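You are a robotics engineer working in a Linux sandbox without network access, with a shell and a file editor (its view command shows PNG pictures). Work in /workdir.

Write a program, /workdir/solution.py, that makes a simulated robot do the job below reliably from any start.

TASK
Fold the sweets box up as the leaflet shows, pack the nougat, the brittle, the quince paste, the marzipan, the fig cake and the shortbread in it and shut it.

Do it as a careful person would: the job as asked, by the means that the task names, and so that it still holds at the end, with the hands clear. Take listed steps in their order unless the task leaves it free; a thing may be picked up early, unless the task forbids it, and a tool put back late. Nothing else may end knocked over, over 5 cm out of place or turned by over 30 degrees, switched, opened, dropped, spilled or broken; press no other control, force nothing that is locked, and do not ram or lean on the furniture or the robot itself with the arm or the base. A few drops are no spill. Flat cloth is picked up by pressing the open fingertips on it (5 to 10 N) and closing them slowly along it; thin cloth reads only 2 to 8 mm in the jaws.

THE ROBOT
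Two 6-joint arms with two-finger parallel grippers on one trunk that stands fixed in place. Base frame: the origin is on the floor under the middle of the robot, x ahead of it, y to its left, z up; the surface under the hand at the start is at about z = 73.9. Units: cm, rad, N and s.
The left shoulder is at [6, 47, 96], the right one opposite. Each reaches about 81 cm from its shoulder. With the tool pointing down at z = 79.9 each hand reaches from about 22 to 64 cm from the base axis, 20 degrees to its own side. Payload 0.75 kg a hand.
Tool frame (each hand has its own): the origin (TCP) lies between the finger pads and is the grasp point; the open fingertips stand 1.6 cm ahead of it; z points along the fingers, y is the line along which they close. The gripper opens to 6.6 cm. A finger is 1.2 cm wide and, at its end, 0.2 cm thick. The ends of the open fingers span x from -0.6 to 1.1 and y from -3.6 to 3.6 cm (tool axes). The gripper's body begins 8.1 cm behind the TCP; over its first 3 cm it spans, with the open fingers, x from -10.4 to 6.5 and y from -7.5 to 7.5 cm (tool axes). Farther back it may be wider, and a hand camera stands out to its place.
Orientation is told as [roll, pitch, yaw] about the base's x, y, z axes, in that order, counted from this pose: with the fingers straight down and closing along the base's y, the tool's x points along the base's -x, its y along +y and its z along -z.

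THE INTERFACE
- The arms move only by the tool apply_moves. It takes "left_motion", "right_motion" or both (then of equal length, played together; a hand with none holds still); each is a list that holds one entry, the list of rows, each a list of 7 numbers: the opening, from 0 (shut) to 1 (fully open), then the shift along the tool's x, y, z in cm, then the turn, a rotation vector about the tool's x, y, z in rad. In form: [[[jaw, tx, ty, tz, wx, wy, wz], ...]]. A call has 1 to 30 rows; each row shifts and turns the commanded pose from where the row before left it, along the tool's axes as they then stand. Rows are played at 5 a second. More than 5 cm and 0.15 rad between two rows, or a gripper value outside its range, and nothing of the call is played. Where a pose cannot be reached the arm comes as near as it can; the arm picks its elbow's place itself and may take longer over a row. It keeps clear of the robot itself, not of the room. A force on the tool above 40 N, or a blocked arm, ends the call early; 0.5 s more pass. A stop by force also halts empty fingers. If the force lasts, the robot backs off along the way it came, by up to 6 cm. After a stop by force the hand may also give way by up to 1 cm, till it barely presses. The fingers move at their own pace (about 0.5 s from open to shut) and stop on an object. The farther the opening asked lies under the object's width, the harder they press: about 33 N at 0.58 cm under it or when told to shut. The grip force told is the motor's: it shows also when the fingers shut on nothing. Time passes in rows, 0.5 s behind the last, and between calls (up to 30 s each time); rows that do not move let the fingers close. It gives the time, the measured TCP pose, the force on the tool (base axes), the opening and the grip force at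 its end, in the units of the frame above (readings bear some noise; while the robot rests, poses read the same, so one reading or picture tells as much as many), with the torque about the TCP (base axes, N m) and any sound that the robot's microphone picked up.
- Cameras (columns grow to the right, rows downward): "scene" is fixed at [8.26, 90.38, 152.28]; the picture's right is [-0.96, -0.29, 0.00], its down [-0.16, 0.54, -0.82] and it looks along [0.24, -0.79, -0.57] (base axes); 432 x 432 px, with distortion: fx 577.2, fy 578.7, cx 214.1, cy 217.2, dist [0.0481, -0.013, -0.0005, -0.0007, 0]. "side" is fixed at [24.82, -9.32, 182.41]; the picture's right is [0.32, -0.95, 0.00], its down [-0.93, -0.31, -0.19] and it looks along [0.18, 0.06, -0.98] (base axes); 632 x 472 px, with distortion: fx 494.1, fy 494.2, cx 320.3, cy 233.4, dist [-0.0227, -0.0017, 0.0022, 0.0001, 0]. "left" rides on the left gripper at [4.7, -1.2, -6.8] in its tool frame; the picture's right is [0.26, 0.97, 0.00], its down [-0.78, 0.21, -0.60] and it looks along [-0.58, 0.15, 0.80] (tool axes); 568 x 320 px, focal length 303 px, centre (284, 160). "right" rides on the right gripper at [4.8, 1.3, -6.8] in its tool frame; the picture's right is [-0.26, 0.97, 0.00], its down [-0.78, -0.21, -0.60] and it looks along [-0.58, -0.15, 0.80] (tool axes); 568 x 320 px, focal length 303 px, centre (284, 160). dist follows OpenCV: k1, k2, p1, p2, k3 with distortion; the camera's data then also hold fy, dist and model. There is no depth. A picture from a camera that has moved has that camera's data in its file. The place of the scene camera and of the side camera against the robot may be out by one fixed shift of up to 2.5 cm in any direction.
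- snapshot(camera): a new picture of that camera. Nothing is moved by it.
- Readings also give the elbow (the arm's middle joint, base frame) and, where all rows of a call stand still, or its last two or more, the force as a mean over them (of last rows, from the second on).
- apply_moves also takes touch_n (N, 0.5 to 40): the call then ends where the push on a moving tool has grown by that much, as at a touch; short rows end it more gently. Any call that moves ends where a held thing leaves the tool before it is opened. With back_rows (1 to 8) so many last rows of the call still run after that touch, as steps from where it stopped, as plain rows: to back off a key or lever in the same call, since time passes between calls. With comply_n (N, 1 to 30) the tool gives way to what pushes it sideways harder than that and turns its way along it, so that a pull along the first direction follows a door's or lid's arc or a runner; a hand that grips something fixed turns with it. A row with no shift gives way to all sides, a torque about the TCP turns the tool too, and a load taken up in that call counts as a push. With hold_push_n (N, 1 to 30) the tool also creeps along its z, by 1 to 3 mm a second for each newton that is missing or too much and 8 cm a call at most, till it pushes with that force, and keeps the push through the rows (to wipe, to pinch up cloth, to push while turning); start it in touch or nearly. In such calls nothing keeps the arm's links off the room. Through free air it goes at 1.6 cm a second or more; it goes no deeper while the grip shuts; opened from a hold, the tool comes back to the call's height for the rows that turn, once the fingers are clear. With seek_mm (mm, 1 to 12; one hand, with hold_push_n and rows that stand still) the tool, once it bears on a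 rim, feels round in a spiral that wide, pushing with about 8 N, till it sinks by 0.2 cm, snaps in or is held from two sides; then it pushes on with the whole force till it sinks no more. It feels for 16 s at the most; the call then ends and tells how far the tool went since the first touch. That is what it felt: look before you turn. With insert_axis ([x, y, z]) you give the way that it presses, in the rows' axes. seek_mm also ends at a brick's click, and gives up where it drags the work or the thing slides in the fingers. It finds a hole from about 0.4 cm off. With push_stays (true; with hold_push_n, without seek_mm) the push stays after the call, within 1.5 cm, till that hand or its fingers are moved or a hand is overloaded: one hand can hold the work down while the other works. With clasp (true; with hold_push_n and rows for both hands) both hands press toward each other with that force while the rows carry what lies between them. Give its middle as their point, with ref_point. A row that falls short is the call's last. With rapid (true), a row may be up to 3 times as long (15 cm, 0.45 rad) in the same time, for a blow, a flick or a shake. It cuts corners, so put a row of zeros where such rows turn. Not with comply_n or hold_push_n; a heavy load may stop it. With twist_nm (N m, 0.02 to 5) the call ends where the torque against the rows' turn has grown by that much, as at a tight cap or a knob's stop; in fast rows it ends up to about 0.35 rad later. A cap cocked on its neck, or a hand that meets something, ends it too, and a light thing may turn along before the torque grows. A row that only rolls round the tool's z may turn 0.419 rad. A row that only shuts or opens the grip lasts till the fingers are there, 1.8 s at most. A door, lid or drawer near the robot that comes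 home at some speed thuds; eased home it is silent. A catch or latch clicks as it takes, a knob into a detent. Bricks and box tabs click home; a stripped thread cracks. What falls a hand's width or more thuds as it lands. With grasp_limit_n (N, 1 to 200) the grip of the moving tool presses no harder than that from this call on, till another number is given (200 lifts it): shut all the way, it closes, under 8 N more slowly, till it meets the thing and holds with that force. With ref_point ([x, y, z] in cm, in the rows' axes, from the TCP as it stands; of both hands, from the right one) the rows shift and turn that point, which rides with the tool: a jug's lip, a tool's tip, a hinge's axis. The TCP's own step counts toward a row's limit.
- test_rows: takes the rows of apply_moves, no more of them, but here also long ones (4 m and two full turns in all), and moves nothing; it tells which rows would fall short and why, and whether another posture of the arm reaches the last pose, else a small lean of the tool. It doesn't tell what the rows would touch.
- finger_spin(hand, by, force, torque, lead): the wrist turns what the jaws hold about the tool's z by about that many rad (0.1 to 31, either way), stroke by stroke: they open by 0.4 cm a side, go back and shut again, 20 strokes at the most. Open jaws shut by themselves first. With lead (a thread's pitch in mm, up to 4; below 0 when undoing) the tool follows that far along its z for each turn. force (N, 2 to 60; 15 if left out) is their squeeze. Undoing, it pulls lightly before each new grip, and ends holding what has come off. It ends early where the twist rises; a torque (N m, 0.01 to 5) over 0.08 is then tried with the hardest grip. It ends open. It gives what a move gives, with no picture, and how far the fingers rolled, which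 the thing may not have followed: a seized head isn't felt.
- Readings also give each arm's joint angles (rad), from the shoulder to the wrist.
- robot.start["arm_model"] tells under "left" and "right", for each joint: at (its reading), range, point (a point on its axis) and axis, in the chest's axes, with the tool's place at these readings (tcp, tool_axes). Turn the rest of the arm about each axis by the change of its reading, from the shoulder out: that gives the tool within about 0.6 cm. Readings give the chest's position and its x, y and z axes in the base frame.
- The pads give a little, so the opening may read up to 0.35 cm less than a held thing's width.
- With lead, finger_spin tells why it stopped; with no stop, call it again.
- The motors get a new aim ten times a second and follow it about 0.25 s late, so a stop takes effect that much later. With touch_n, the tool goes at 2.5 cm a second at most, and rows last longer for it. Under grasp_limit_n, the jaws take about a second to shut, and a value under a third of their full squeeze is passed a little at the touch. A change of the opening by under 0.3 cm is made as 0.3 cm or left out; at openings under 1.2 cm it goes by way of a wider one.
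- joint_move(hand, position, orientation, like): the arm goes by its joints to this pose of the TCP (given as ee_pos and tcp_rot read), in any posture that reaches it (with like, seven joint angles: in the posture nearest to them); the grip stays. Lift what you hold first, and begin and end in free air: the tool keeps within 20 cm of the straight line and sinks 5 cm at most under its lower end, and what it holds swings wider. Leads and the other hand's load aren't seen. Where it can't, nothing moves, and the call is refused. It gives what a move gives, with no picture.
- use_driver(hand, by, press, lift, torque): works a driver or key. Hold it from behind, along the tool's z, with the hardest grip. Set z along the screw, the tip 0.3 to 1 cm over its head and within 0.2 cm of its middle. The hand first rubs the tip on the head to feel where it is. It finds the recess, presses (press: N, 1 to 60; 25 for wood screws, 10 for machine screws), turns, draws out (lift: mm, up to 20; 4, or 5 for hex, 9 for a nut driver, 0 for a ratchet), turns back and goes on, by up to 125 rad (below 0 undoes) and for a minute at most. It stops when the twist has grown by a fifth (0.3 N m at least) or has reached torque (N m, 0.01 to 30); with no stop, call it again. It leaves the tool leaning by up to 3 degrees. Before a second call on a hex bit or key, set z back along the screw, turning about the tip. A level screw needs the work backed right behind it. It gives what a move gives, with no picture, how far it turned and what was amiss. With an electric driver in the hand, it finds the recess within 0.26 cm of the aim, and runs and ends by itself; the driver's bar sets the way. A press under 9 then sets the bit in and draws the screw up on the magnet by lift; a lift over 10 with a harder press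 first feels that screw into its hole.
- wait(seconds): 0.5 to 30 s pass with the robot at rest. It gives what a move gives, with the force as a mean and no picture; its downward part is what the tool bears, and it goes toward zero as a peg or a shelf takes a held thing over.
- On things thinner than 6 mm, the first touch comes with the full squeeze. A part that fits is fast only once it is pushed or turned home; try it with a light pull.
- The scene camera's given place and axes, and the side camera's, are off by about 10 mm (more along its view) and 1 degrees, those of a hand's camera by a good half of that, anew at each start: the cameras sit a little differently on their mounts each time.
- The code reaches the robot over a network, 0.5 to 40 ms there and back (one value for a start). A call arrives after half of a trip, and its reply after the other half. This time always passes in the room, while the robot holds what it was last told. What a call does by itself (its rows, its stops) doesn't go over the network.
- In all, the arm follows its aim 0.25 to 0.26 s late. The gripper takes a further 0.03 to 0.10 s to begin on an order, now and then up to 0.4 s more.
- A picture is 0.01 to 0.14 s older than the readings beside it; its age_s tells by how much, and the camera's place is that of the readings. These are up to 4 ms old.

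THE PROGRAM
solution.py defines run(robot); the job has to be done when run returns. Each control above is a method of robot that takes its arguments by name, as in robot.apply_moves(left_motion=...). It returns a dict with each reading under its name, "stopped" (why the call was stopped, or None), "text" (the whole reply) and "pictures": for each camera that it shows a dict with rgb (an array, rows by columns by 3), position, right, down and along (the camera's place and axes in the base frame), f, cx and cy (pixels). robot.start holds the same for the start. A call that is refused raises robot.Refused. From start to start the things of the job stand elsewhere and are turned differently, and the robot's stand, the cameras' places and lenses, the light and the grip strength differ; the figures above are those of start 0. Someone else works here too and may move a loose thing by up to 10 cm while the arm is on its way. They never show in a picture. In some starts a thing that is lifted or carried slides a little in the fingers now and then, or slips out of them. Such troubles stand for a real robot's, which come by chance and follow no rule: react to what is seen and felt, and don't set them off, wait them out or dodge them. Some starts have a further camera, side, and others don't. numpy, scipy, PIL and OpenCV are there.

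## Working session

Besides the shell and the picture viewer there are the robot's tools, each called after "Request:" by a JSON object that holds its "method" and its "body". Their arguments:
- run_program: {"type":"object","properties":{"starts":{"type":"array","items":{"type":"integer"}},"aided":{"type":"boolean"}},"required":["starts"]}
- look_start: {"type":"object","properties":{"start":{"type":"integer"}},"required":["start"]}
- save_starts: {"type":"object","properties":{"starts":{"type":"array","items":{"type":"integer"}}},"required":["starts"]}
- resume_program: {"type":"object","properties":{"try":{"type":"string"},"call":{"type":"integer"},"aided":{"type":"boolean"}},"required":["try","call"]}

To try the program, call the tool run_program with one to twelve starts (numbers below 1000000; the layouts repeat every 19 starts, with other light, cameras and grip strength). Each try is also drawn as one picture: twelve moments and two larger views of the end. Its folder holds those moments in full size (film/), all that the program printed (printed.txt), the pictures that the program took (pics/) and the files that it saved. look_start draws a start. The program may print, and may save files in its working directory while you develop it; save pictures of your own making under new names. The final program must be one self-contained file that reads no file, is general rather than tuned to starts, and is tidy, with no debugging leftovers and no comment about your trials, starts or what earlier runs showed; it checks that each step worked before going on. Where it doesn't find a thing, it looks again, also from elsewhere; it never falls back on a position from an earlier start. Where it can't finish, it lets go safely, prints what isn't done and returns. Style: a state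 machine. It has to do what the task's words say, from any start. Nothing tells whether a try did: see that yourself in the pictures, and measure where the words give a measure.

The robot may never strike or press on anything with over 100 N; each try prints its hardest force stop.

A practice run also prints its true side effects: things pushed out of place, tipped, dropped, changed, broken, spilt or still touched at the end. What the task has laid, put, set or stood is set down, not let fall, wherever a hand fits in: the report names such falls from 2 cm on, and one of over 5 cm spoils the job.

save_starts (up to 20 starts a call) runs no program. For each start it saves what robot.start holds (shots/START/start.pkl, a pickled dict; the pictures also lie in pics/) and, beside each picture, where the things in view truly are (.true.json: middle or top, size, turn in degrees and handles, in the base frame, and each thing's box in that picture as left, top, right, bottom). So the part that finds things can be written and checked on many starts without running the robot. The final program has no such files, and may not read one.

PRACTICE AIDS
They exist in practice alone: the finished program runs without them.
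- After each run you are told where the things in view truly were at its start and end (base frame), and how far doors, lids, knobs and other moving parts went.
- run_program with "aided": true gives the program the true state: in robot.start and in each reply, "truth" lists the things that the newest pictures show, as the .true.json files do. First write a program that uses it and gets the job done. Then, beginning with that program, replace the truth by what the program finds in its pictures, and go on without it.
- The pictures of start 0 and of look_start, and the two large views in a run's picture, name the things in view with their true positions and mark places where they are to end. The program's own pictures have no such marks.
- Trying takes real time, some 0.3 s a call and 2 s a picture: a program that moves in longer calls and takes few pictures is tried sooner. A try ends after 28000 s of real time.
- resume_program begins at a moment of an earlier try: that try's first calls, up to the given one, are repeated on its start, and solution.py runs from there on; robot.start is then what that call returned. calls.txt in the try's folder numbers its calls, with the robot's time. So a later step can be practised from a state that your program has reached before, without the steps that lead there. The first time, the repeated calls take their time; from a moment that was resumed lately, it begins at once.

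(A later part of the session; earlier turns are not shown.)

```bash
cd /workdir; cat src/c_grips.py; sed -n 1,330p src/d_job.py
```

```text
# --------------------------------------------------------------------------------------- how the hands take hold

class Blade:
    """A hand that leans towards a heading, one finger above the other, and works with the lower fingertip."""

    def __init__(self, hand, heading, lean, jaw=0):
        self.hand, self.jaw = hand, jaw
        self.up = arc(unit(heading), UP, lean)
        R = leaning(heading, lean, self.up)
        self.R = R if R[0, 0] < 0 else flipped(R)
        self.lever = -(jaw / 2 + 0.17) * self.up

    def at(self, tip, f=ZERO, **more):
        return dict(p=tip - self.lever, R=self.R, f=f, m=np.cross(self.lever, f) / 100, **more)

    def tip(self):
        p, R = self.hand.pose()
        return p + R @ self.R.T @ self.lever

    def hover(self, tip, above, clear=9):
        self.hand.hover(self.at(tip + above * UP), self.jaw, clear)

    def press(self, tip, force):
        self.hand.move(self.at(tip, n=3), self.at(tip, -4 * UP, n=2), self.at(tip, -force * UP, n=2))


def on_side(box, s, angle, sign, lift=0):
    """A grip on the faces of a side wall."""
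    along, normal = arc(s * box.U, UP, angle), arc(UP, -s * box.U, angle)
    return dict(p=box.at(s * FLOOR, -1, CARD / 2 + lift) + 2 * along, R=tool_axes(-along, sign * normal))


def on_ear(box, s, end, side_angle, ear_angle, where, sign, slant=0, twist=0, **more):
    """A grip on the faces of an ear, `where` it is from the side's crease and from its own.

    The tool points at the side's crease or, by the slant, at the ear's.
    """
    along, normal = arc(s * box.U, UP, side_angle), arc(UP, -s * box.U, side_angle)
    outward, face = arc(end * box.V, normal, ear_angle), arc(normal, -end * box.V, ear_angle + twist)
    p = box.at(s * FLOOR, end * EAR_CREASE, CARD / 2) + where[0] * along + where[1] * outward
    return dict(p=p, R=tool_axes(-arc(along, outward, slant), sign * face), **more)


def under_inner_wall(box, u, front_angle, bend, depth):
    """A point on the outer face of the inner wall, and the normal that points into that face."""
    def towards(angle):
        return arc(box.V, UP, front_angle + angle)

    top = box.at(u, FLOOR, CARD / 2) + WALL * towards(0) + 0.6 * towards(bend / 2)
    return top + depth * towards(bend) - CARD / 2 * towards(bend + 90), towards(bend + 90)


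def on_inner_wall(box, front_angle, slope, sign, **more):
    """A grip on the faces of the inner wall, which stands at the slope to the table."""
    p, normal = under_inner_wall(box, 0, front_angle, slope - front_angle, 1.4)
    return dict(p=p + CARD / 2 * normal, R=tool_axes(-arc(box.V, UP, slope), sign * normal), **more)


class Lid:
    """The lid at given angles of its two creases. Its parts are the wings (-1, 1) and the flap (0)."""
    PARTS = {-1: 'near wing', 1: 'far wing', 0: 'flap'}

    def __init__(self, box, back_angle, lid_angle):
        self.U = box.U
        self.hinge = box.at(0, -FLOOR, CARD / 2) + WALL * arc(-box.V, UP, back_angle)
        self.along = arc(-box.V, UP, back_angle + lid_angle)
        self.inside = arc(UP, box.V, back_angle + lid_angle)

    def outward(self, part):
        return part * self.U if part else self.along

    def axis(self, part):
        return np.cross(self.outward(part), self.inside)

    def grip(self, part, angle, where, sign, slant=0, **more):
        """A grip on the faces of a part, `where` it is from its crease and along it."""
        crease, start = (self.along, part * WING_CREASE * self.U) if part else (self.U, LID * self.along)
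        along, normal = arc(self.outward(part), self.inside, angle), arc(self.inside, -self.outward(part), angle)
        p = self.hinge + start + where[0] * along + where[1] * crease
        return dict(p=p, R=tool_axes(-arc(along, crease, slant), sign * normal), **more)


def between(a, b, share):
    """The box at that share of the way from its pose to another."""
    return a.placed(*(a.pose + share * (vec(*b) - a.pose)))


# ------------------------------------------------------------------------------------------------------ the job

X, Y = vec(1, 0, 0), vec(0, 1, 0)
PARKED = {'left': vec(32, 36, 20), 'right': vec(33, -48, 24)}
SIDE_POSES = {'near': (41.5, -24.5, 7), 'far': (35.5, -25.5, 15)}
CURL_POSE, FRONT_POSE, LID_POSE = (38, -25, 0), (34, -13.3, 0), (33, -14.5, 14)
SURVEY_VIEWS = {'right': ((-90, 0, 20, 8), (90, 0, 38, -10), (135, 60, 38, -22), (0, 120, 38, -22), (-45, 0, 38, 8)),
                'left': ((-135, 0, 38, 14), (-135, 300, 38, 14), (-90, 0, 38, 4), (0, 300, 38, 4), (-45, 240, 38, 4),
                         (-45, 240, 38, 14))}
TRAY_VIEWS = ((75, 0, -6), (20, -2, -5), (110, 3, -5), (-20, 0, 0))
FRONT_VIEWS = ((-20, 2, 3), (0, 0, 0), (-45, 0, -3), (45, -5, -3))
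LID_VIEWS = ((90, 0, -15), (70, 0, -20), (120, -3, -17), (20, 0, -15))
SWEET_VIEWS = ((44, 8), (44, 25), (32, 16), (56, 16), (44, 38))


class Job:
    """The states of the job. Each begins with a look and can begin anew with both hands free."""

    def __init__(self, robot):
        self.rig = Rig(robot)
        self.left, self.right = self.rig.left, self.rig.right
        self.box, self.cameras, self.sweets = Box(), {}, {}
        self.held_down = self.view = None
        self.states = [('survey',), ('place',),
                       ('raise_ear', 'near'), ('fold_side', 'near'), ('turn_ear', 'near', 'back'),
                       ('turn_ear', 'near', 'front'), ('shift', 'near', SIDE_POSES['far']),
                       ('raise_ear', 'far'), ('fold_side', 'far'), ('turn_ear', 'far', 'back'),
                       ('turn_ear', 'far', 'front'), ('shift', 'far', CURL_POSE),
                       ('tip',), ('curl',), ('crease',), ('roll_in',), ('click',), ('shift', 'far', LID_POSE),
                       ('lift_wing', -1), ('lift_wing', 1), ('press_part', 0), ('press_part', 1), ('press_part', -1),
                       ('lid_up',), *[('pack', name) for name in SWEETS], ('shut',), ('check',)]
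        self.index, self.failures = 0, Counter()

    def step(self):
        """Runs one state. A state may name an earlier one to go back to. False when the job is over."""
        state = self.states[self.index]
        try:
            earlier = getattr(self, state[0])(*state[1:])
        except Trouble as trouble:
            print(f'{state}: {trouble}')
            earlier = state
            self.let_go()
        if earlier:
            self.failures[state] += 1
            if self.failures[state] > 3:
                self.let_go()
                print('Not done:', ', '.join(' '.join(map(str, later)) for later in self.states[self.index:]))
                return False
        self.index = self.states.index(earlier) if earlier else self.index + 1
        return self.index < len(self.states)

    def let_go(self):
        self.held_down = self.view = None
        for hand in (self.right, self.left):
            for action in (lambda: hand.release(max(hand.jaw, min(OPEN, hand.opening() + 1.5)), 4 * (hand.p[2] < 18)),
                           lambda: hand.rise(PARKED[hand.name][2])):
                with suppress(Trouble):
                    action()

    def park(self, hand):
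        hand.rise(14)
        hand.jump(dict(p=PARKED[hand.name], R=TOOL_DOWN))

    # --- looking

    def picture(self, hand, target, R, distance, lowest):
        """A view of the target from at least that far and that high, or None if the arm cannot get there."""
        camera = self.cameras[hand.name]
        for extra in (0, 4, 8, 12, 18):
            point = camera.aim(target, R, distance + extra)
            body = point['p'] + BODY @ R.T
            if point['p'][2] > lowest and (body[:, 0] < 55 + 0.35 * body[:, 2]).all() and hand.margin([point]) > 0.12:
                hand.rise(lowest, OPEN)
                with suppress(Refusal):
                    hand.jump(point, detour=False)
                    return camera.shoot()
        return None

    def look(self, views=TRAY_VIEWS, **creases):
        """Measures the pose of the box, and the creases that are named with how far off they may be."""
        box = self.box
        creases = {name.replace('_', ' '): spread for name, spread in creases.items()}
        lowest = 15 + (LID + WALL) * sin(min(90, box['back wall'] + box['lid'])) * 0.8
        seen = False
        for azimuth, u, v in views:
            R = turned(UP, box['yaw'] + azimuth) @ TOOL_DOWN
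            view = self.picture(self.right, box.at(u, v, 0), R, 36, lowest)
            for slack, count in ((1, 70), (7, 300)) if view else ():
                fit = BoxFit(view, box, dict(x=0.8 * slack, y=0.8 * slack, yaw=2.5 * slack, **creases))
                if fit.by_area(count).by_edges().quality > 0.65:
                    box.update(fit.values())
                    self.view = view
                    if fit.doubt() < 4.5:
                        return box
                    seen = True
                    break
        if not seen:
            raise Trouble('the box does not look as it should')
        return box

    def survey(self):
        """Finds the blank, and from views of it how each arm and camera truly stands."""
        for hand in (self.left, self.right):
            hand.offsets = np.zeros(6)
            hand.anchor()
            hand.rise(14, OPEN)
            self.cameras[hand.name] = Camera(hand)
        self.park(self.left)
        views = [self.picture(self.right, vec(42, -22, 0), TOOL_DOWN, 44, 20)]
        self.cameras['right'].learn_card(views)
        views[0].refresh()
        self.box = Box(**BoxFit(views[0], Box(x=42, y=-19), dict(x=7, y=7, yaw=25)).by_area(300).values())
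        for hand in (self.right, self.left):
            own = [self.picture(hand, self.box.at(0, v, 0), leaning(arc(X, Y, heading), lean, arc(Y, -X, azimuth)), 28, 11)
                   for azimuth, heading, lean, v in SURVEY_VIEWS[hand.name]]
            own = [view for view in own if view]
            self.park(hand)
            self.cameras[hand.name].learn_card(own)
            self.cameras[hand.name].learn_mount(own)
            views += own
        agreeing = calibrate(views, self.box)
        for hand in (self.left, self.right):
            hand.p, hand.R = hand.pose_at(hand.q)
        if min(agreeing) < 4:
            raise Trouble('the views of the blank do not agree')

    # --- moving and holding the box

    def is_at(self, pose, slack=1):
        return norm(self.box.pose[:2] - pose[:2]) < 1.3 * slack and abs(self.box['yaw'] - pose[2]) < 3.5 * slack

    def place(self):
        """Drags the blank under two fingertips to where both hands reach its near side."""
        goal = SIDE_POSES['near']
        for _ in range(3):
            if not self.is_at(goal):
                self.drag(goal)
                self.left.move(dict(p=self.left.p + vec(0, 10, 2)))
            self.look()
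            if self.is_at(goal):
                return
        raise Trouble('the blank does not stay where it is dragged')

    def drag(self, goal, force=11):
        box, end = self.box, self.box.placed(*goal)
        left, right = Blade(self.left, self.left.heading(box.at(0, 14, 0)), 40), Blade(self.right, X, 0)
        spots = [spot for spot in ((0, 12.6), (-6, 12.6), (-7, 18), (0, 18))
                 if self.left.margin([left.at(b.at(*spot, z)) for b, z in ((box, 9), (box, 0), (end, 0))]) > 0.08]
        tips = {left: spots[0], right: (np.clip(42 - box.at(0, -22, 0)[0], -6, 7), -22)} if spots else {right: (0, -9)}
        count = int(max(norm(end.at(*spot, 0) - box.at(*spot, 0)) for spot in tips.values()) / 1.5) + 2
        ways = {}
        for blade, spot in tips.items():
            points = [between(box, goal, i / count).at(*spot, CARD) for i in range(count + 1)]
            first, last, down = points[0], points[-1], -force * UP
            pull = down + 0.42 * force * unit(last - first)
            blade.hover(first, 2)
            ways[blade.hand] = [blade.at(first, n=2), blade.at(first, down, n=2), *[blade.at(p, pull) for p in points],
                                dict(n=2), blade.at(last, down), blade.at(last, n=2), blade.at(last + 9 * UP)]
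        self.rig.together(ways)
        self.box = end

    def hold_down(self, u, v, z, lean, force, heading=None):
        """The left hand holds the box down at a point, unless it already does."""
        if self.held_down != (u, v):
            self.unhold()
            tip = self.box.at(u, v, z)
            blade = Blade(self.left, self.left.heading(tip) if heading is None else heading, lean)
            blade.hover(tip, 2.5)
            blade.press(tip, force)
            self.held_down = (u, v)

    def hold_blank(self, side):
        self.hold_down(7 * SIDES[side], 18.5, CARD, 42, 12, -self.box.V)

    def hold_tray(self):
        self.hold_down(0, 8.8, 5.25, 56, 13)

    def unhold(self):
        if self.held_down:
            self.held_down = None
            self.left.move(dict(f=ZERO, n=2), dict(p=self.left.p + vec(0, 1, 3)), dict(p=self.left.p + vec(0, 12, 9)))

    def holding_look(self, hold, *views, **creases):
        """A look at the box once it is held down; after a mishap, a look comes before that too."""
        if not self.view:
            self.look(*views, **creases)
        hold()
        return self.look(*views, **creases)

    def take_side(self, side, goal):
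        """Takes a side wall and carries the box by it. Returns the sign of the grip."""
        box, s, hand = self.box, SIDES[side], self.right
        count = int(norm(box.pose[:2] - goal[:2]) / 1.5 + abs(box['yaw'] - goal[2]) / 4) + 2

        def way(sign):
            return [on_side(between(box, goal, i / count), s, 88, sign, 0.4) for i in range(count + 1)]

        sign = hand.easiest(way, (1, -1))
        hand.pinch(on_side(box, s, box[f'{side} side'] + 2, sign), 4, 12)
        hand.move(*way(sign))
        hand.trim(1)
        self.box = box.placed(*goal)
        return sign

    def shift(self, side, goal):
        self.unhold()
        for _ in range(3):
            self.look()
            if self.is_at(goal):
                return
            self.take_side(side, goal)
            self.right.release(4, 7)
        raise Trouble('the box does not stay where it is put')

    # --- the side walls and their ears

    def pry(self, s, depth):
        """Presses a fingertip against the end of a back ear and lifts it by friction. True if it has not slid off."""
        hand, box, V = self.right, self.box, self.box.V
        blade, edge = Blade(hand, V, 12, OPEN), box.at(12.7 * s, -15.45, 0)
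        push = (box.at(7 * s, 18.5, 0) - edge) / (18.5 + 15.45)
        blade.hover(edge - 0.7 * V, 1.5)
        hand.move(blade.at(edge - 0.7 * V + 0.1 * UP, n=3))
        for force in (1, 3, 5):
            if hand.force()[2] < 8:
                hand.move(blade.at(edge - 0.7 * V, -force * UP, n=2))
        low = edge + (blade.tip()[2] - depth) * UP
        hand.move(blade.at(low - 0.7 * V), blade.at(low + 0.5 * V, n=3), blade.at(low + 0.5 * V, 2 * push, n=2))
        touch = blade.tip()
        hand.move(blade.at(touch, 6 * push, n=2),
                  *[blade.at(touch + 5.6 * (V - arc(V, -UP, a)), (6 - a / 20) * arc(push, -UP, a))
                    for a in np.linspace(0, 32, 7)], {})
        tip = blade.tip()
        hand.move(blade.at(tip - 0.5 * V, n=3), blade.at(edge - 1.5 * V + tip[2] * UP, n=2))
        return (tip - touch) @ V < 1.55

    def raise_ear(self, side):
        """Pries a back ear off the table, then gets a fingertip under it and bends it up."""
        s, name, hand = SIDES[side], f'{side} back ear', self.right
        box = self.holding_look(lambda: self.hold_blank(side))
        any(self.pry(s, depth) for depth in (0, 0.1, -0.06))
        blade = Blade(hand, box.V, 22, OPEN)

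        def at(v, z, force=0, n=2):
            return blade.at(box.at(12.7 * s, v, z), force * box.V, n=n)

        hand.move(at(-16.7, 0.8, n=3), at(-16.6, 0.45))
        hand.trim(1)
        hand.move(at(-14.8, 0.45), at(-12.2, 1.3, 1), at(-10.9, 3, 1.5, 3), at(-9.6, 3.5, 1.5), {}, at(-15, 4), at(-17, 7))
        box[name] = 40
        return None if self.look(**{name: 25})[name] > 35 else ('raise_ear', side)

    def fold_side(self, side):
        """Takes the raised ear and by it folds the side wall well past upright, so that it stays."""
        s, name, ear, hand, box = SIDES[side], f'{side} side', f'{side} back ear', self.right, self.box
        if not self.held_down:
            self.holding_look(lambda: self.hold_blank(side), **{name: 35, ear: 30})
        if box[name] > 74:
            return None
        if box[name] < 30 and box[ear] < 30:
            return 'raise_ear', side
        side_angle, ear_angle, where = box[name], box[ear], (1.4, 3.0)
        slant = angle_of(sin(side_angle), cos(side_angle) * sin(ear_angle))

        def way(sign):
            rising = [on_ear(box, s, -1, side_angle + t * (88 - side_angle), ear_angle * (1 - t), where, sign,
                             slant * (1 - t), -12 * t) for t in np.linspace(0, 1, 5)]
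            return rising + [on_ear(box, s, -1, a, 0, where, sign, 0, -12 * (a < 115), f=-(2 + 0.12 * (a - 90)) * UP,
                                    m=-s * box.V * 0.4 * (a - 70) / 70) for a in np.linspace(97, 138, 7)]

        sign = hand.easiest(way, (1, -1))
        hand.pinch(way(sign)[0], 3.5, 9)
        hand.move(*way(sign)[1:])
        hand.check_pinch()
        self.rig.call('wait', seconds=6)
        hand.move(*[on_ear(box, s, -1, a, 0, where, sign, f=ZERO) for a in np.linspace(131, 82, 7)])
        hand.release(2.5, 8)
        box.update({name: 80, ear: 0})
        if self.look(**{name: 15, ear: 10})[name] < 72:
            raise Trouble('the side wall has not stayed up')
        return None

    def turn_ear(self, side, end):
        """Turns an ear in. The back ears, on which the back wall could jam, go farther and longer."""
        s, name, hand, box = SIDES[side], f'{side} {end} ear', self.right, self.box
        if not self.held_down:
            self.holding_look(lambda: self.hold_blank(side), **{name: 40})
        way_end, where, top, rows, rest = (-1, (3.5, 4.3), 166, 20, 91) if end == 'back' else (1, (2.4, 3.6), 160, 5, 83)
        upright = box[f'{side} side']

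        def way(sign):
            return [on_ear(box, s, way_end, upright + (88 - upright) * min(1, 3 * t), box[name] + t * (top - box[name]),
                           where, sign) for t in np.linspace(0, 1, 9)]

        sign = hand.easiest(way, (1, -1))
        hand.pinch(way(sign)[0], 3.5, 11, 4)
        hand.move(*way(sign)[1:], dict(n=rows))
        hand.check_pinch()
        hand.move(*[on_ear(box, s, way_end, 84, a, where, sign) for a in np.linspace(top - 10, rest, 4)])
        hand.release(2.5, 7)
        box[name] = rest

    # --- the front wall

    def tip(self):
        """Tips the tray onto its back wall by a front ear. That crease then keeps the lid off the table."""
        hand, box = self.right, self.box
        hinge = box.at(0, -FLOOR, CARD / 2)

        def at(angle, sign, moment=0.0):
            grip = on_ear(box, 1, 1, box['far side'], box['far front ear'], (2.4, 3.6), sign)
            Q = turned(box.U, angle)
            return dict(p=hinge + Q @ (grip['p'] - hinge), R=Q @ grip['R'], f=ZERO, m=moment * box.U)

        def way(sign):
            return [at(a, sign, 0.2 * min(1, a / 30)) for a in np.linspace(0, 86, 13)]

        sign = hand.easiest(way, (1, -1))
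        hand.pinch(at(0, sign), 3, 11)
        hand.move(*way(sign)[1:], dict(n=15), *[at(a, sign) for a in np.linspace(79, 0, 12)])
        hand.release(2.5, 7)
        box.update({'back wall': 22, 'lid': 8})
        self.look(LID_VIEWS, back_wall=12, lid=8)
        if box['back wall'] + box['lid'] < 20:
            raise Trouble('the lid has not stayed up')

    def hold_floor(self):
        """The right hand holds the floor down, leaving room for the left one at the front."""
```

```bash
cd /workdir; sed -n 330,702p src/d_job.py
```

```text
        """The right hand holds the floor down, leaving room for the left one at the front."""
        hand, box = self.right, self.box
        R = leaning(box.V, 28, box.U)
        point = dict(p=box.at(-2, -2.5, 0.55), R=R if R[:, 0] @ box.V > 0 else flipped(R))
        hand.hover(dict(point, p=point['p'] + 4 * UP), 0, 18)
        hand.move(dict(point, n=2), dict(f=-7 * UP, n=2))
        hand.move(dict(f=-np.clip(25 - hand.force()[2], 7, 18) * UP, n=2))

    def curl(self):
        """The right hand lifts the tray, the left one gets under the inner wall and raises the front."""
        left, right = self.left, self.right
        if self.look(FRONT_VIEWS, front_wall=15, inner_wall=8)['front wall'] > 22:
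            return
        sign = self.take_side('far', CURL_POSE)
        box = self.box
        blade = Blade(left, -box.V, 48, OPEN)
        blade.hover(box.at(-3, 23.5, 0), 3)
        right.move(dict(on_side(box, 1, 88, sign, 5.5), n=4))
        left.move(blade.at(box.at(-3, 22, 1.6)), blade.at(box.at(-3, 18, 1.6), n=3))
        right.move(dict(on_side(box, 1, 88, sign, 1), n=4))
        right.release(4, 7)
        self.hold_floor()
        way = []
        for angle in (15, 25, 35, 45, 55, 65, 73, 73, 73):
            p, normal = under_inner_wall(box, -3, angle, 12, 3)
            way.append(blade.at(p, (2 + angle / 60) * normal))
        left.move(*way, blade.at(box.at(-3, 16, 7), n=3), blade.at(box.at(-3, 21, 7), n=2), blade.at(box.at(-3, 27, 13)),
                  blade.at(box.at(-6, 45, 16)))
        right.move(dict(f=ZERO, n=2))
        box['front wall'] = 33
        if self.look(FRONT_VIEWS, front_wall=15, inner_wall=6)['front wall'] < 22:
            raise Trouble('the front wall has not stayed up')

    def crease(self):
        """Takes the inner wall, rolls it over to break its crease, and by it brings the box to the left hand."""
        hand, box = self.right, self.box
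        if self.failures['crease', ]:
            self.look(FRONT_VIEWS, front_wall=15, inner_wall=35)
        if box['inner wall'] > 55:
            return
        front = box['front wall']

        def way(option):
            sign, slope = option
            p, R = on_inner_wall(box, front, front + box['inner wall'], sign)['p'], on_inner_wall(box, front, slope, sign)['R']
            return [dict(p=p - 4.5 * R[:, 2], R=R), dict(p=p, R=R),
                    *[on_inner_wall(box, front, a, sign, m=0.25 * box.U, f=-3 * UP) for a in np.linspace(slope + 6, 146, 10)],
                    *[on_inner_wall(box, a, 146, sign, m=0.35 * box.U, f=-9 * UP) for a in np.linspace(front, 14, 3)]]

        slope = next((slope for slope in (62, 66, 70) if max(hand.margin(way((s, slope))[:2]) for s in (1, -1)) > 0.03), 74)
        option = hand.easiest(way, [(1, slope), (-1, slope)])
        sign = option[0]
        hand.pinch(way(option)[1], 4.5, 8, 4.5)
        hand.move(*way(option)[2:], dict(n=20))
        hand.check_pinch()
        hand.move(*[on_inner_wall(box, 14 + 16 * t, 141 - 41 * t, sign, f=ZERO) for t in np.linspace(0, 1, 6)],
                  *[on_inner_wall(between(box, FRONT_POSE, t), 30, 100, sign) for t in np.arange(1, 9) / 8])
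        hand.trim(1)
        hand.release(3, 8)
        self.box = box.placed(*FRONT_POSE)
        self.box.update({'front wall': 23, 'wall top': 1, 'inner wall': 74})
        if self.look(FRONT_VIEWS, front_wall=10, inner_wall=20)['inner wall'] < 55:
            raise Trouble('the inner wall has not stayed bent')

    def roll_in(self):
        """The left hand forks the front, rolls the inner wall down and squeezes; the right one presses on top."""
        left, right = self.left, self.right
        if self.failures['roll_in', ] or self.failures['click', ]:
            self.look(FRONT_VIEWS, front_wall=30, inner_wall=15)
        box = self.box

        def fork(v, z, lean, jaw, push=0, down=0, n=4):
            """Placed by the outer fingertip."""
            blade = Blade(left, -box.V, lean)
            half = (jaw / 2 + 0.1) * blade.up
            return dict(p=box.at(-3, v, z) + half, R=blade.R, jaw=jaw, f=-push * box.V - down * UP, ramp=True, n=n,
                        m=np.cross(half, push * box.V - down * UP) / 100)

        def inner_tip():
            p, R = left.pose()
            return (p - R[:, 1] * np.sign(R[:, 1] @ box.V) * (left.opening() / 2 + 0.1))[2]

        self.hold_floor()
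        left.hover(fork(19, 3.4, 44, OPEN, n=1), OPEN, 12)
        left.move(fork(13, 3.4, 44, OPEN, n=3), fork(10.6, 4, 44, OPEN, 4), fork(10.6, 4, 44, 4.2, 3, 1),
                  fork(10.7, 4.4, 20, 3.7, 1, 5))
        for lean, force in zip((15, 10, 5, 3, 3, 3, 3, 3, 3, 3), (9, 12, 15, 15, 18, 18, 18, 18, 20, 20)):
            z = inner_tip()
            jaw = max(2.6, 0.6 + 3.1 * np.sqrt(1 - np.clip((5.8 - z) / 3, 0, 0.9) ** 2))
            left.move(fork(10.7, max(1, z - 0.3 - jaw * sin(lean)), lean, jaw, 0, force, 3))
            if z < 1.8:
                break
        if inner_tip() > 2.5:
            raise Trouble('the inner wall does not go down')
        left.move(fork(10.5, 1, 0, 2, 0, 5, 3), fork(10.4, 1, 0, 0.9, 0, 2, 3), dict(jaw=0, n=4),
                  dict(jaw=1.4, f=ZERO, n=2), dict(p=box.at(-3, 9.75, 3), n=3), dict(jaw=0, n=4))
        left.check_pinch()
        thumb, top = Blade(right, box.V, 58), box.at(6, 11.2, 5.2)
        thumb.R = max((thumb.R, flipped(thumb.R)), key=lambda R: right.margin([dict(p=top, R=R)]) - 0.2 * R[0, 0])
        right.move(dict(f=ZERO, n=2), dict(p=right.p + 8 * UP + 5 * box.U))
        right.move(thumb.at(top + 4 * UP - 3 * box.V), thumb.at(top + 1.8 * UP))
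        right.trim()
        thumb.press(top, 12)
        for force in (19, 23, 27):
            if right.force()[2] < 30:
                right.move(thumb.at(top, -force * UP, n=3))
        left.move(dict(jaw=1.3, n=5))
        left.move(dict(jaw=0, n=3))
        right.move(thumb.at(top, n=3), thumb.at(top + 4 * UP - 3 * box.V), thumb.at(top + 14 * UP - 8 * box.V))
        left.release(4, 7)
        left.move(dict(p=left.p + vec(0, 16, 4)))
        box.update({'front wall': 85, 'wall top': 80, 'inner wall': 100, 'near side': 88, 'far side': 88,
                    'near front ear': 90, 'far front ear': 90})
        if self.look(FRONT_VIEWS, front_wall=20)['front wall'] < 78:
            box.update({'wall top': 25, 'inner wall': 76})
            raise Trouble('the front has sprung open')
        box['front wall'] = 90

    def click(self):
        """Presses on the inner edge of the front until the tabs click home."""
        hand = self.left
        for u in (-1, 2, -4):
            tip = self.box.at(u, 8.7, 5.25)
            blade = Blade(hand, hand.heading(tip), 56)
            blade.hover(tip, 2)
            blade.press(tip, 12)
            for force in (19, 23, 27, 30, 33):
                if hand.force()[2] < 33:
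                    hand.move(blade.at(tip, -force * UP, n=3))
            hand.move(blade.at(tip, n=3), blade.at(tip + 2 * UP + self.box.V), blade.at(tip + 5 * UP + 4 * self.box.V))
            if 'click' in self.rig.heard:
                hand.move(dict(p=hand.p + vec(0, 12, 4)))
                self.box.update({'wall top': 90, 'inner wall': 90, 'near side': 89, 'far side': 89})
                return
        raise Trouble('the tabs have not clicked')

    # --- the lid

    def lid_look(self, **creases):
        return self.holding_look(self.hold_tray, LID_VIEWS, back_wall=8, lid=8, **creases)

    def lid_clearance(self):
        return 9 + (LID + WALL) * sin(self.box['back wall'] + self.box['lid'])

    def lift_wing(self, part):
        """Takes a wing of the raised lid from its end and bends it up."""
        name, hand = Lid.PARTS[part], self.right
        box = self.lid_look(**{name: 20})
        if box[name] > 45:
            return
        lid = Lid(box, box['back wall'], box['lid'])

        def way(option):
            return [lid.grip(part, a, (1.4, 14.5), *option, m=lid.axis(part) * 0.4 * min(1, a / 60))
                    for a in np.linspace(max(0, box[name]), 126, 12)]

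        option = hand.easiest(way, [(sign, slant) for sign in (1, -1) for slant in (62, 70, 78, 86)])
        hand.pinch(way(option)[0], 5, self.lid_clearance(), 5.5)
        hand.move(*way(option)[1:], dict(n=5))
        hand.check_pinch()
        hand.move(*[lid.grip(part, a, (1.4, 14.5), *option, f=ZERO) for a in np.linspace(118, 68, 6)])
        hand.release(3, 6)
        box[name] = 64

    def press_part(self, part):
        """Lays the lid on the table and presses a wing or the flap nearly flat on it, so that it stays upright."""
        name, hand = Lid.PARTS[part], self.right
        box = self.lid_look(**{name: 20})
        if part and box[name] < 40:
            return 'lift_wing', part
        flat, where = Lid(box, 0, 0), (2.8, {0: 0, 1: 9.5, -1: 11}[part])

        def way(sign):
            down = [Lid(box, box['back wall'] * (1 - t), box['lid'] * (1 - t))
                    .grip(part, box[name] + min(1, 1.3 * t) * (79 - box[name]), where, sign) for t in np.linspace(0, 1, 7)]
            return down + [flat.grip(part, a, where, sign, f=-max(0, a / 10 - 8) * UP,
                                     m=flat.axis(part) * (a - 79) / 240) for a in np.linspace(85, 139, 9)]

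        sign = hand.easiest(way, (1, -1))
        hand.pinch(way(sign)[0], 4, self.lid_clearance() + 3, 4)
        hand.move(*way(sign)[1:])
        hand.check_pinch()

        def pressing(angle, force, n=1):
            return dict(p=flat.grip(part, angle, where, sign)['p'], f=-force * UP, n=n)

        hand.move(pressing(146, 8), pressing(154, 10), pressing(160, 12), pressing(163, 12, 2), grasp_limit_n=9)
        for force in (17, 22):
            if hand.pose()[0][2] > 0.85 and hand.force()[2] < 24:
                hand.move(pressing(163, force, 2))
        self.rig.call('wait', seconds=5)
        hand.move(pressing(150, 6, 2), *[flat.grip(part, a, where, sign, f=ZERO) for a in np.linspace(132, 92, 6)],
                  grasp_limit_n=200)
        hand.release(2.5, 6)
        box.update({name: 92 if part else 84, 'back wall': 0, 'lid': 0})
        return None

    def lid_up(self):
        """Raises the lid by its flap, so that it stays high enough for a hand to get under it."""
        hand = self.right
        box = self.lid_look(near_wing=10, far_wing=10, flap=10)

        def way(sign):
            return [Lid(box, 0.8 * a, 0.2 * a).grip(0, box['flap'] - (box['flap'] - 62) * a / 88, (2.4, 0), sign)
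                    for a in np.linspace(0, 88, 13)]

        sign = hand.easiest(way, (1, -1))
        hand.pinch(way(sign)[0], 3.5, 12, 4)
        hand.move(*way(sign)[1:], dict(n=10))
        hand.move(*[Lid(box, 0.6 * a, 0.4 * a).grip(0, box['flap'], (2.4, 0), sign) for a in (60, 45, 32)])
        hand.release(3, 5)
        box.update({'back wall': 10, 'lid': 18})
        self.look(LID_VIEWS, back_wall=10, lid=10)
        if box['back wall'] + box['lid'] < 16:
            raise Trouble('the lid has not stayed up')

    # --- the sweets

    def packed(self, name):
        """Where the latest look at the box shows the sweet in it, or None."""
        found = find_sweet(self.view, SWEETS[name], self.box.at(0, 0, CARD), 11)
        return found if found.score > 0.3 and np.abs(self.box.local(found.p)).max() < FLOOR else None

    def in_slot(self, name, found):
        return bool(found) and norm(self.box.local(found.p)[:2] - SWEETS[name].slot) < 2

    def find(self, name):
        """Where a sweet lies on the table; all that are seen on the way are noted."""
        for x, y in SWEET_VIEWS:
            if name in self.sweets:
                break
            view = self.picture(self.left, vec(x, y, 0), TOOL_DOWN, 38, 14)
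            for other, sweet in SWEETS.items() if view else ():
                found = find_sweet(view, sweet, vec(44, 14, 0), 32)
                if found.score > 0.3 and np.abs(self.box.local(found.p)).max() > FLOOR:
                    self.sweets[other] = found
        if name not in self.sweets:
            raise Trouble(f'the {name} is not to be seen')
        return self.sweets.pop(name)

    def way_to_pack(self, sweet, found):
        """The waypoints from a grasp of the sweet to just over its slot, and the width of that grasp.

        The hand has to lean to reach the slot, so it takes the sweet with as nearly that lean as it can.
        """
        hand, box, (u, v) = self.left, self.box, sweet.slot
        lean = next((lean for lean in range(12, 45, 3) if hand.margin(
            [dict(p=box.at(u, v - 0.5, z), R=leaning(-box.V, lean, box.U)) for z in (8, 1)]) > 0.03), 45)
        setting, options = leaning(-box.V, lean, box.U), []
        for turn in (0, 90, 180, 270) if sweet.length < 5.5 else (0, 180):
            for skew in (0, -12, 12):
                heading = arc(X, Y, found.yaw + turn + skew)
                if heading @ hand.heading(found.p) > -0.2:
                    options += [(abs(lean - own) + 1.5 * abs(skew) + 4 * (turn % 180 > 0), own, heading,
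                                 sweet.length if turn % 180 else sweet.width) for own in range(0, 46, 3)]
        for _, own, heading, width in sorted(options, key=lambda option: option[0]):
            R, over = leaning(heading, own, np.cross(UP, heading)), 6.6 + abs(sin(lean - own)) * sweet.length / 2
            if hand.margin([dict(p=found.p + z * UP, R=R) for z in (8, 0.6)]) < 0.03:
                continue
            route = [found.p + 0.65 * UP]
            if np.abs(box.local(found.p)).max() < FLOOR:
                route += [found.p + over * UP]
            else:
                route += [found.p + 3.8 * UP, box.at(u, 19, 4.2), box.at(u, 15.5, over)]
            route += [box.at(u, v, over), box.at(u, v, 3.4)]
            ways = [[dict(p=p, R=R if i < turn else setting) for i, p in enumerate(route)] for turn in range(2, len(route) - 1)]
            margins = [hand.margin(way) for way in ways]
            if max(margins) > -5:
                return ways[int(np.argmax(margins))], width
        raise Trouble('the sweet is out of reach')

    def close_in(self, name, found):
        """Measures the sweet from near by, brings the open fingers over it and makes sure that it is still there."""
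        hand, camera, sweet = self.left, self.cameras['left'], SWEETS[name]
        for _ in range(3):
            closing = self.way_to_pack(sweet, found)[0][0]['R'][:, 1]
            views = (self.picture(hand, found.p + UP, leaning(np.cross(closing, UP), lean, closing), 19, 8) for lean in (0, 12, 24))
            view = next(filter(None, views), None)
            before, found = found, find_sweet(view, sweet, found.p, 13) if view else found
            if found.score < 0.25:
                raise Trouble(f'the {name} is not where it was')
            if norm(found.p - before.p) < 3:
                way, width = self.way_to_pack(sweet, found)
                hand.jump(dict(way[0], p=found.p + 8 * UP))
                hand.hover(dict(way[0], p=found.p + 3.3 * UP), min(OPEN, width + 2.2), 8)
                close = find_sweet(camera.shoot(), sweet, found.p, 1.5)
                if close.score > 0.2 and norm(close.p - found.p) < 1.2 and abs(sin(close.yaw - found.yaw)) < 0.25:
                    return way, width
        raise Trouble(f'the {name} does not keep its place')

    def pack(self, name):
        hand = self.left
        if self.held_down or not self.view:
            self.unhold()
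            self.look()
        found = self.packed(name)
        if self.in_slot(name, found):
            return
        way, width = self.close_in(name, found or self.find(name))
        hand.move(dict(way[0], n=3))
        hand.move(dict(jaw=0, n=6), grasp_limit_n=5)
        gripped = hand.opening()
        if not -0.7 < gripped - width < 0.9:
            raise Trouble(f'the {name} is not in the fingers')
        try:
            hand.move(*way[1:])
            hand.trim()
        except Trouble:
            if hand.opening() > gripped - 0.8:
                hand.move(dict(p=hand.p + (way[-2]['p'] - hand.p) * UP), dict(way[0], p=way[0]['p'] + 6 * UP), dict(way[0], n=4))
            raise
        hand.move(dict(p=hand.p - 2.7 * UP, n=4), {})
        hand.move(dict(jaw=min(OPEN, gripped + 1), n=3), way[-2], dict(p=way[-2]['p'] + 24 * self.box.V + 4 * UP), grasp_limit_n=200)
        self.look()
        if not self.in_slot(name, self.packed(name)):
            raise Trouble(f'the {name} is not in its place')

    # --- shutting

    def shut(self):
        """The right hand pushes the back wall up and tips the lid over; the left one tucks the flap in."""
        left, right = self.left, self.right
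        box = self.lid_look()
        upright = Blade(right, box.V, 66).R

        def push(v, z, lean, jaw=0, force=0, n=1):
            blade = Blade(right, box.V, lean, jaw)
            blade.R = turned(box.U, lean - 66) @ upright
            return blade.at(box.at(0, v, z), force * box.V, jaw=jaw, ramp=True, n=n)

        finger = Blade(left, left.heading(box.at(0, 8.8, 0)), 56)

        def tuck(angle, gap=0.0, n=1):
            return finger.at(box.at(0, LID * sin(angle) - FLOOR + gap, max(5.7, 3.05 + LID * cos(angle))), n=n)

        lid = Lid(box, box['back wall'], box['lid'])
        _, v, z = box.local(lid.hinge + 16.5 * lid.along - 1.5 * lid.inside)
        v, z = min(v, -24), min(z, 13)
        right.hover(push(v - 10, z, 66), 0, self.lid_clearance() + 2)
        right.move(push(v, z, 66), push(-24, 13, 66), push(-18, 13, 66), push(-15.5, 9, 66, n=3), push(-14.5, 4.3, 66, n=4),
                   push(-10.4, 4.2, 66, 0, 2, 6))
        if box.local(right.pose()[0])[1] < -11.5:
            raise Trouble('the back wall does not come up')
        right.move(push(-10.4, 4.2, 66, OPEN, 2, 5), push(-10.6, 4.2, 25, OPEN, n=8))
        self.held_down = None
        left.move(dict(f=ZERO, n=2), finger.at(box.at(0, 10.5, 5.8)), finger.at(box.at(0, 14, 7)), tuck(69, 3.5))
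        right.move(push(-10.6, 4.2, 21, OPEN, n=3))
        left.trim()
        left.move(tuck(69, n=5))
        self.rig.together({left: [tuck(a, -0.1, 4) for a in (75.5, 82)],
                           right: [push(-10.6, 4.2, 90 - a, OPEN, n=4) for a in (75.5, 82)]})
        left.move(finger.at(box.at(0, 12, 8), n=3))
        right.move(push(-10.4, 4.2, 8, OPEN, n=4))
        top = box.at(0, 7.5, 5.3)
        finger = Blade(left, left.heading(top), 38)
        finger.hover(top, 3)
        finger.press(top, 16)
        right.move(dict(p=right.p - 2 * box.V + 3 * UP, f=ZERO, n=3), dict(p=right.p - 2 * box.V + 12 * UP))
        left.move(finger.at(top, n=2), finger.at(top + 2 * UP, n=4), finger.at(top + 10 * UP + 16 * box.V))
        box.update({'back wall': 88, 'lid': 90, 'flap': 90})

    def check(self):
        box = self.look(back_wall=15, lid=15)
        if box['back wall'] + box['lid'] < 170:
            print('The lid has not stayed shut.')
            return 'shut',
        return None


def run(robot):
    job = Job(robot)
    while job.step():
        pass
```

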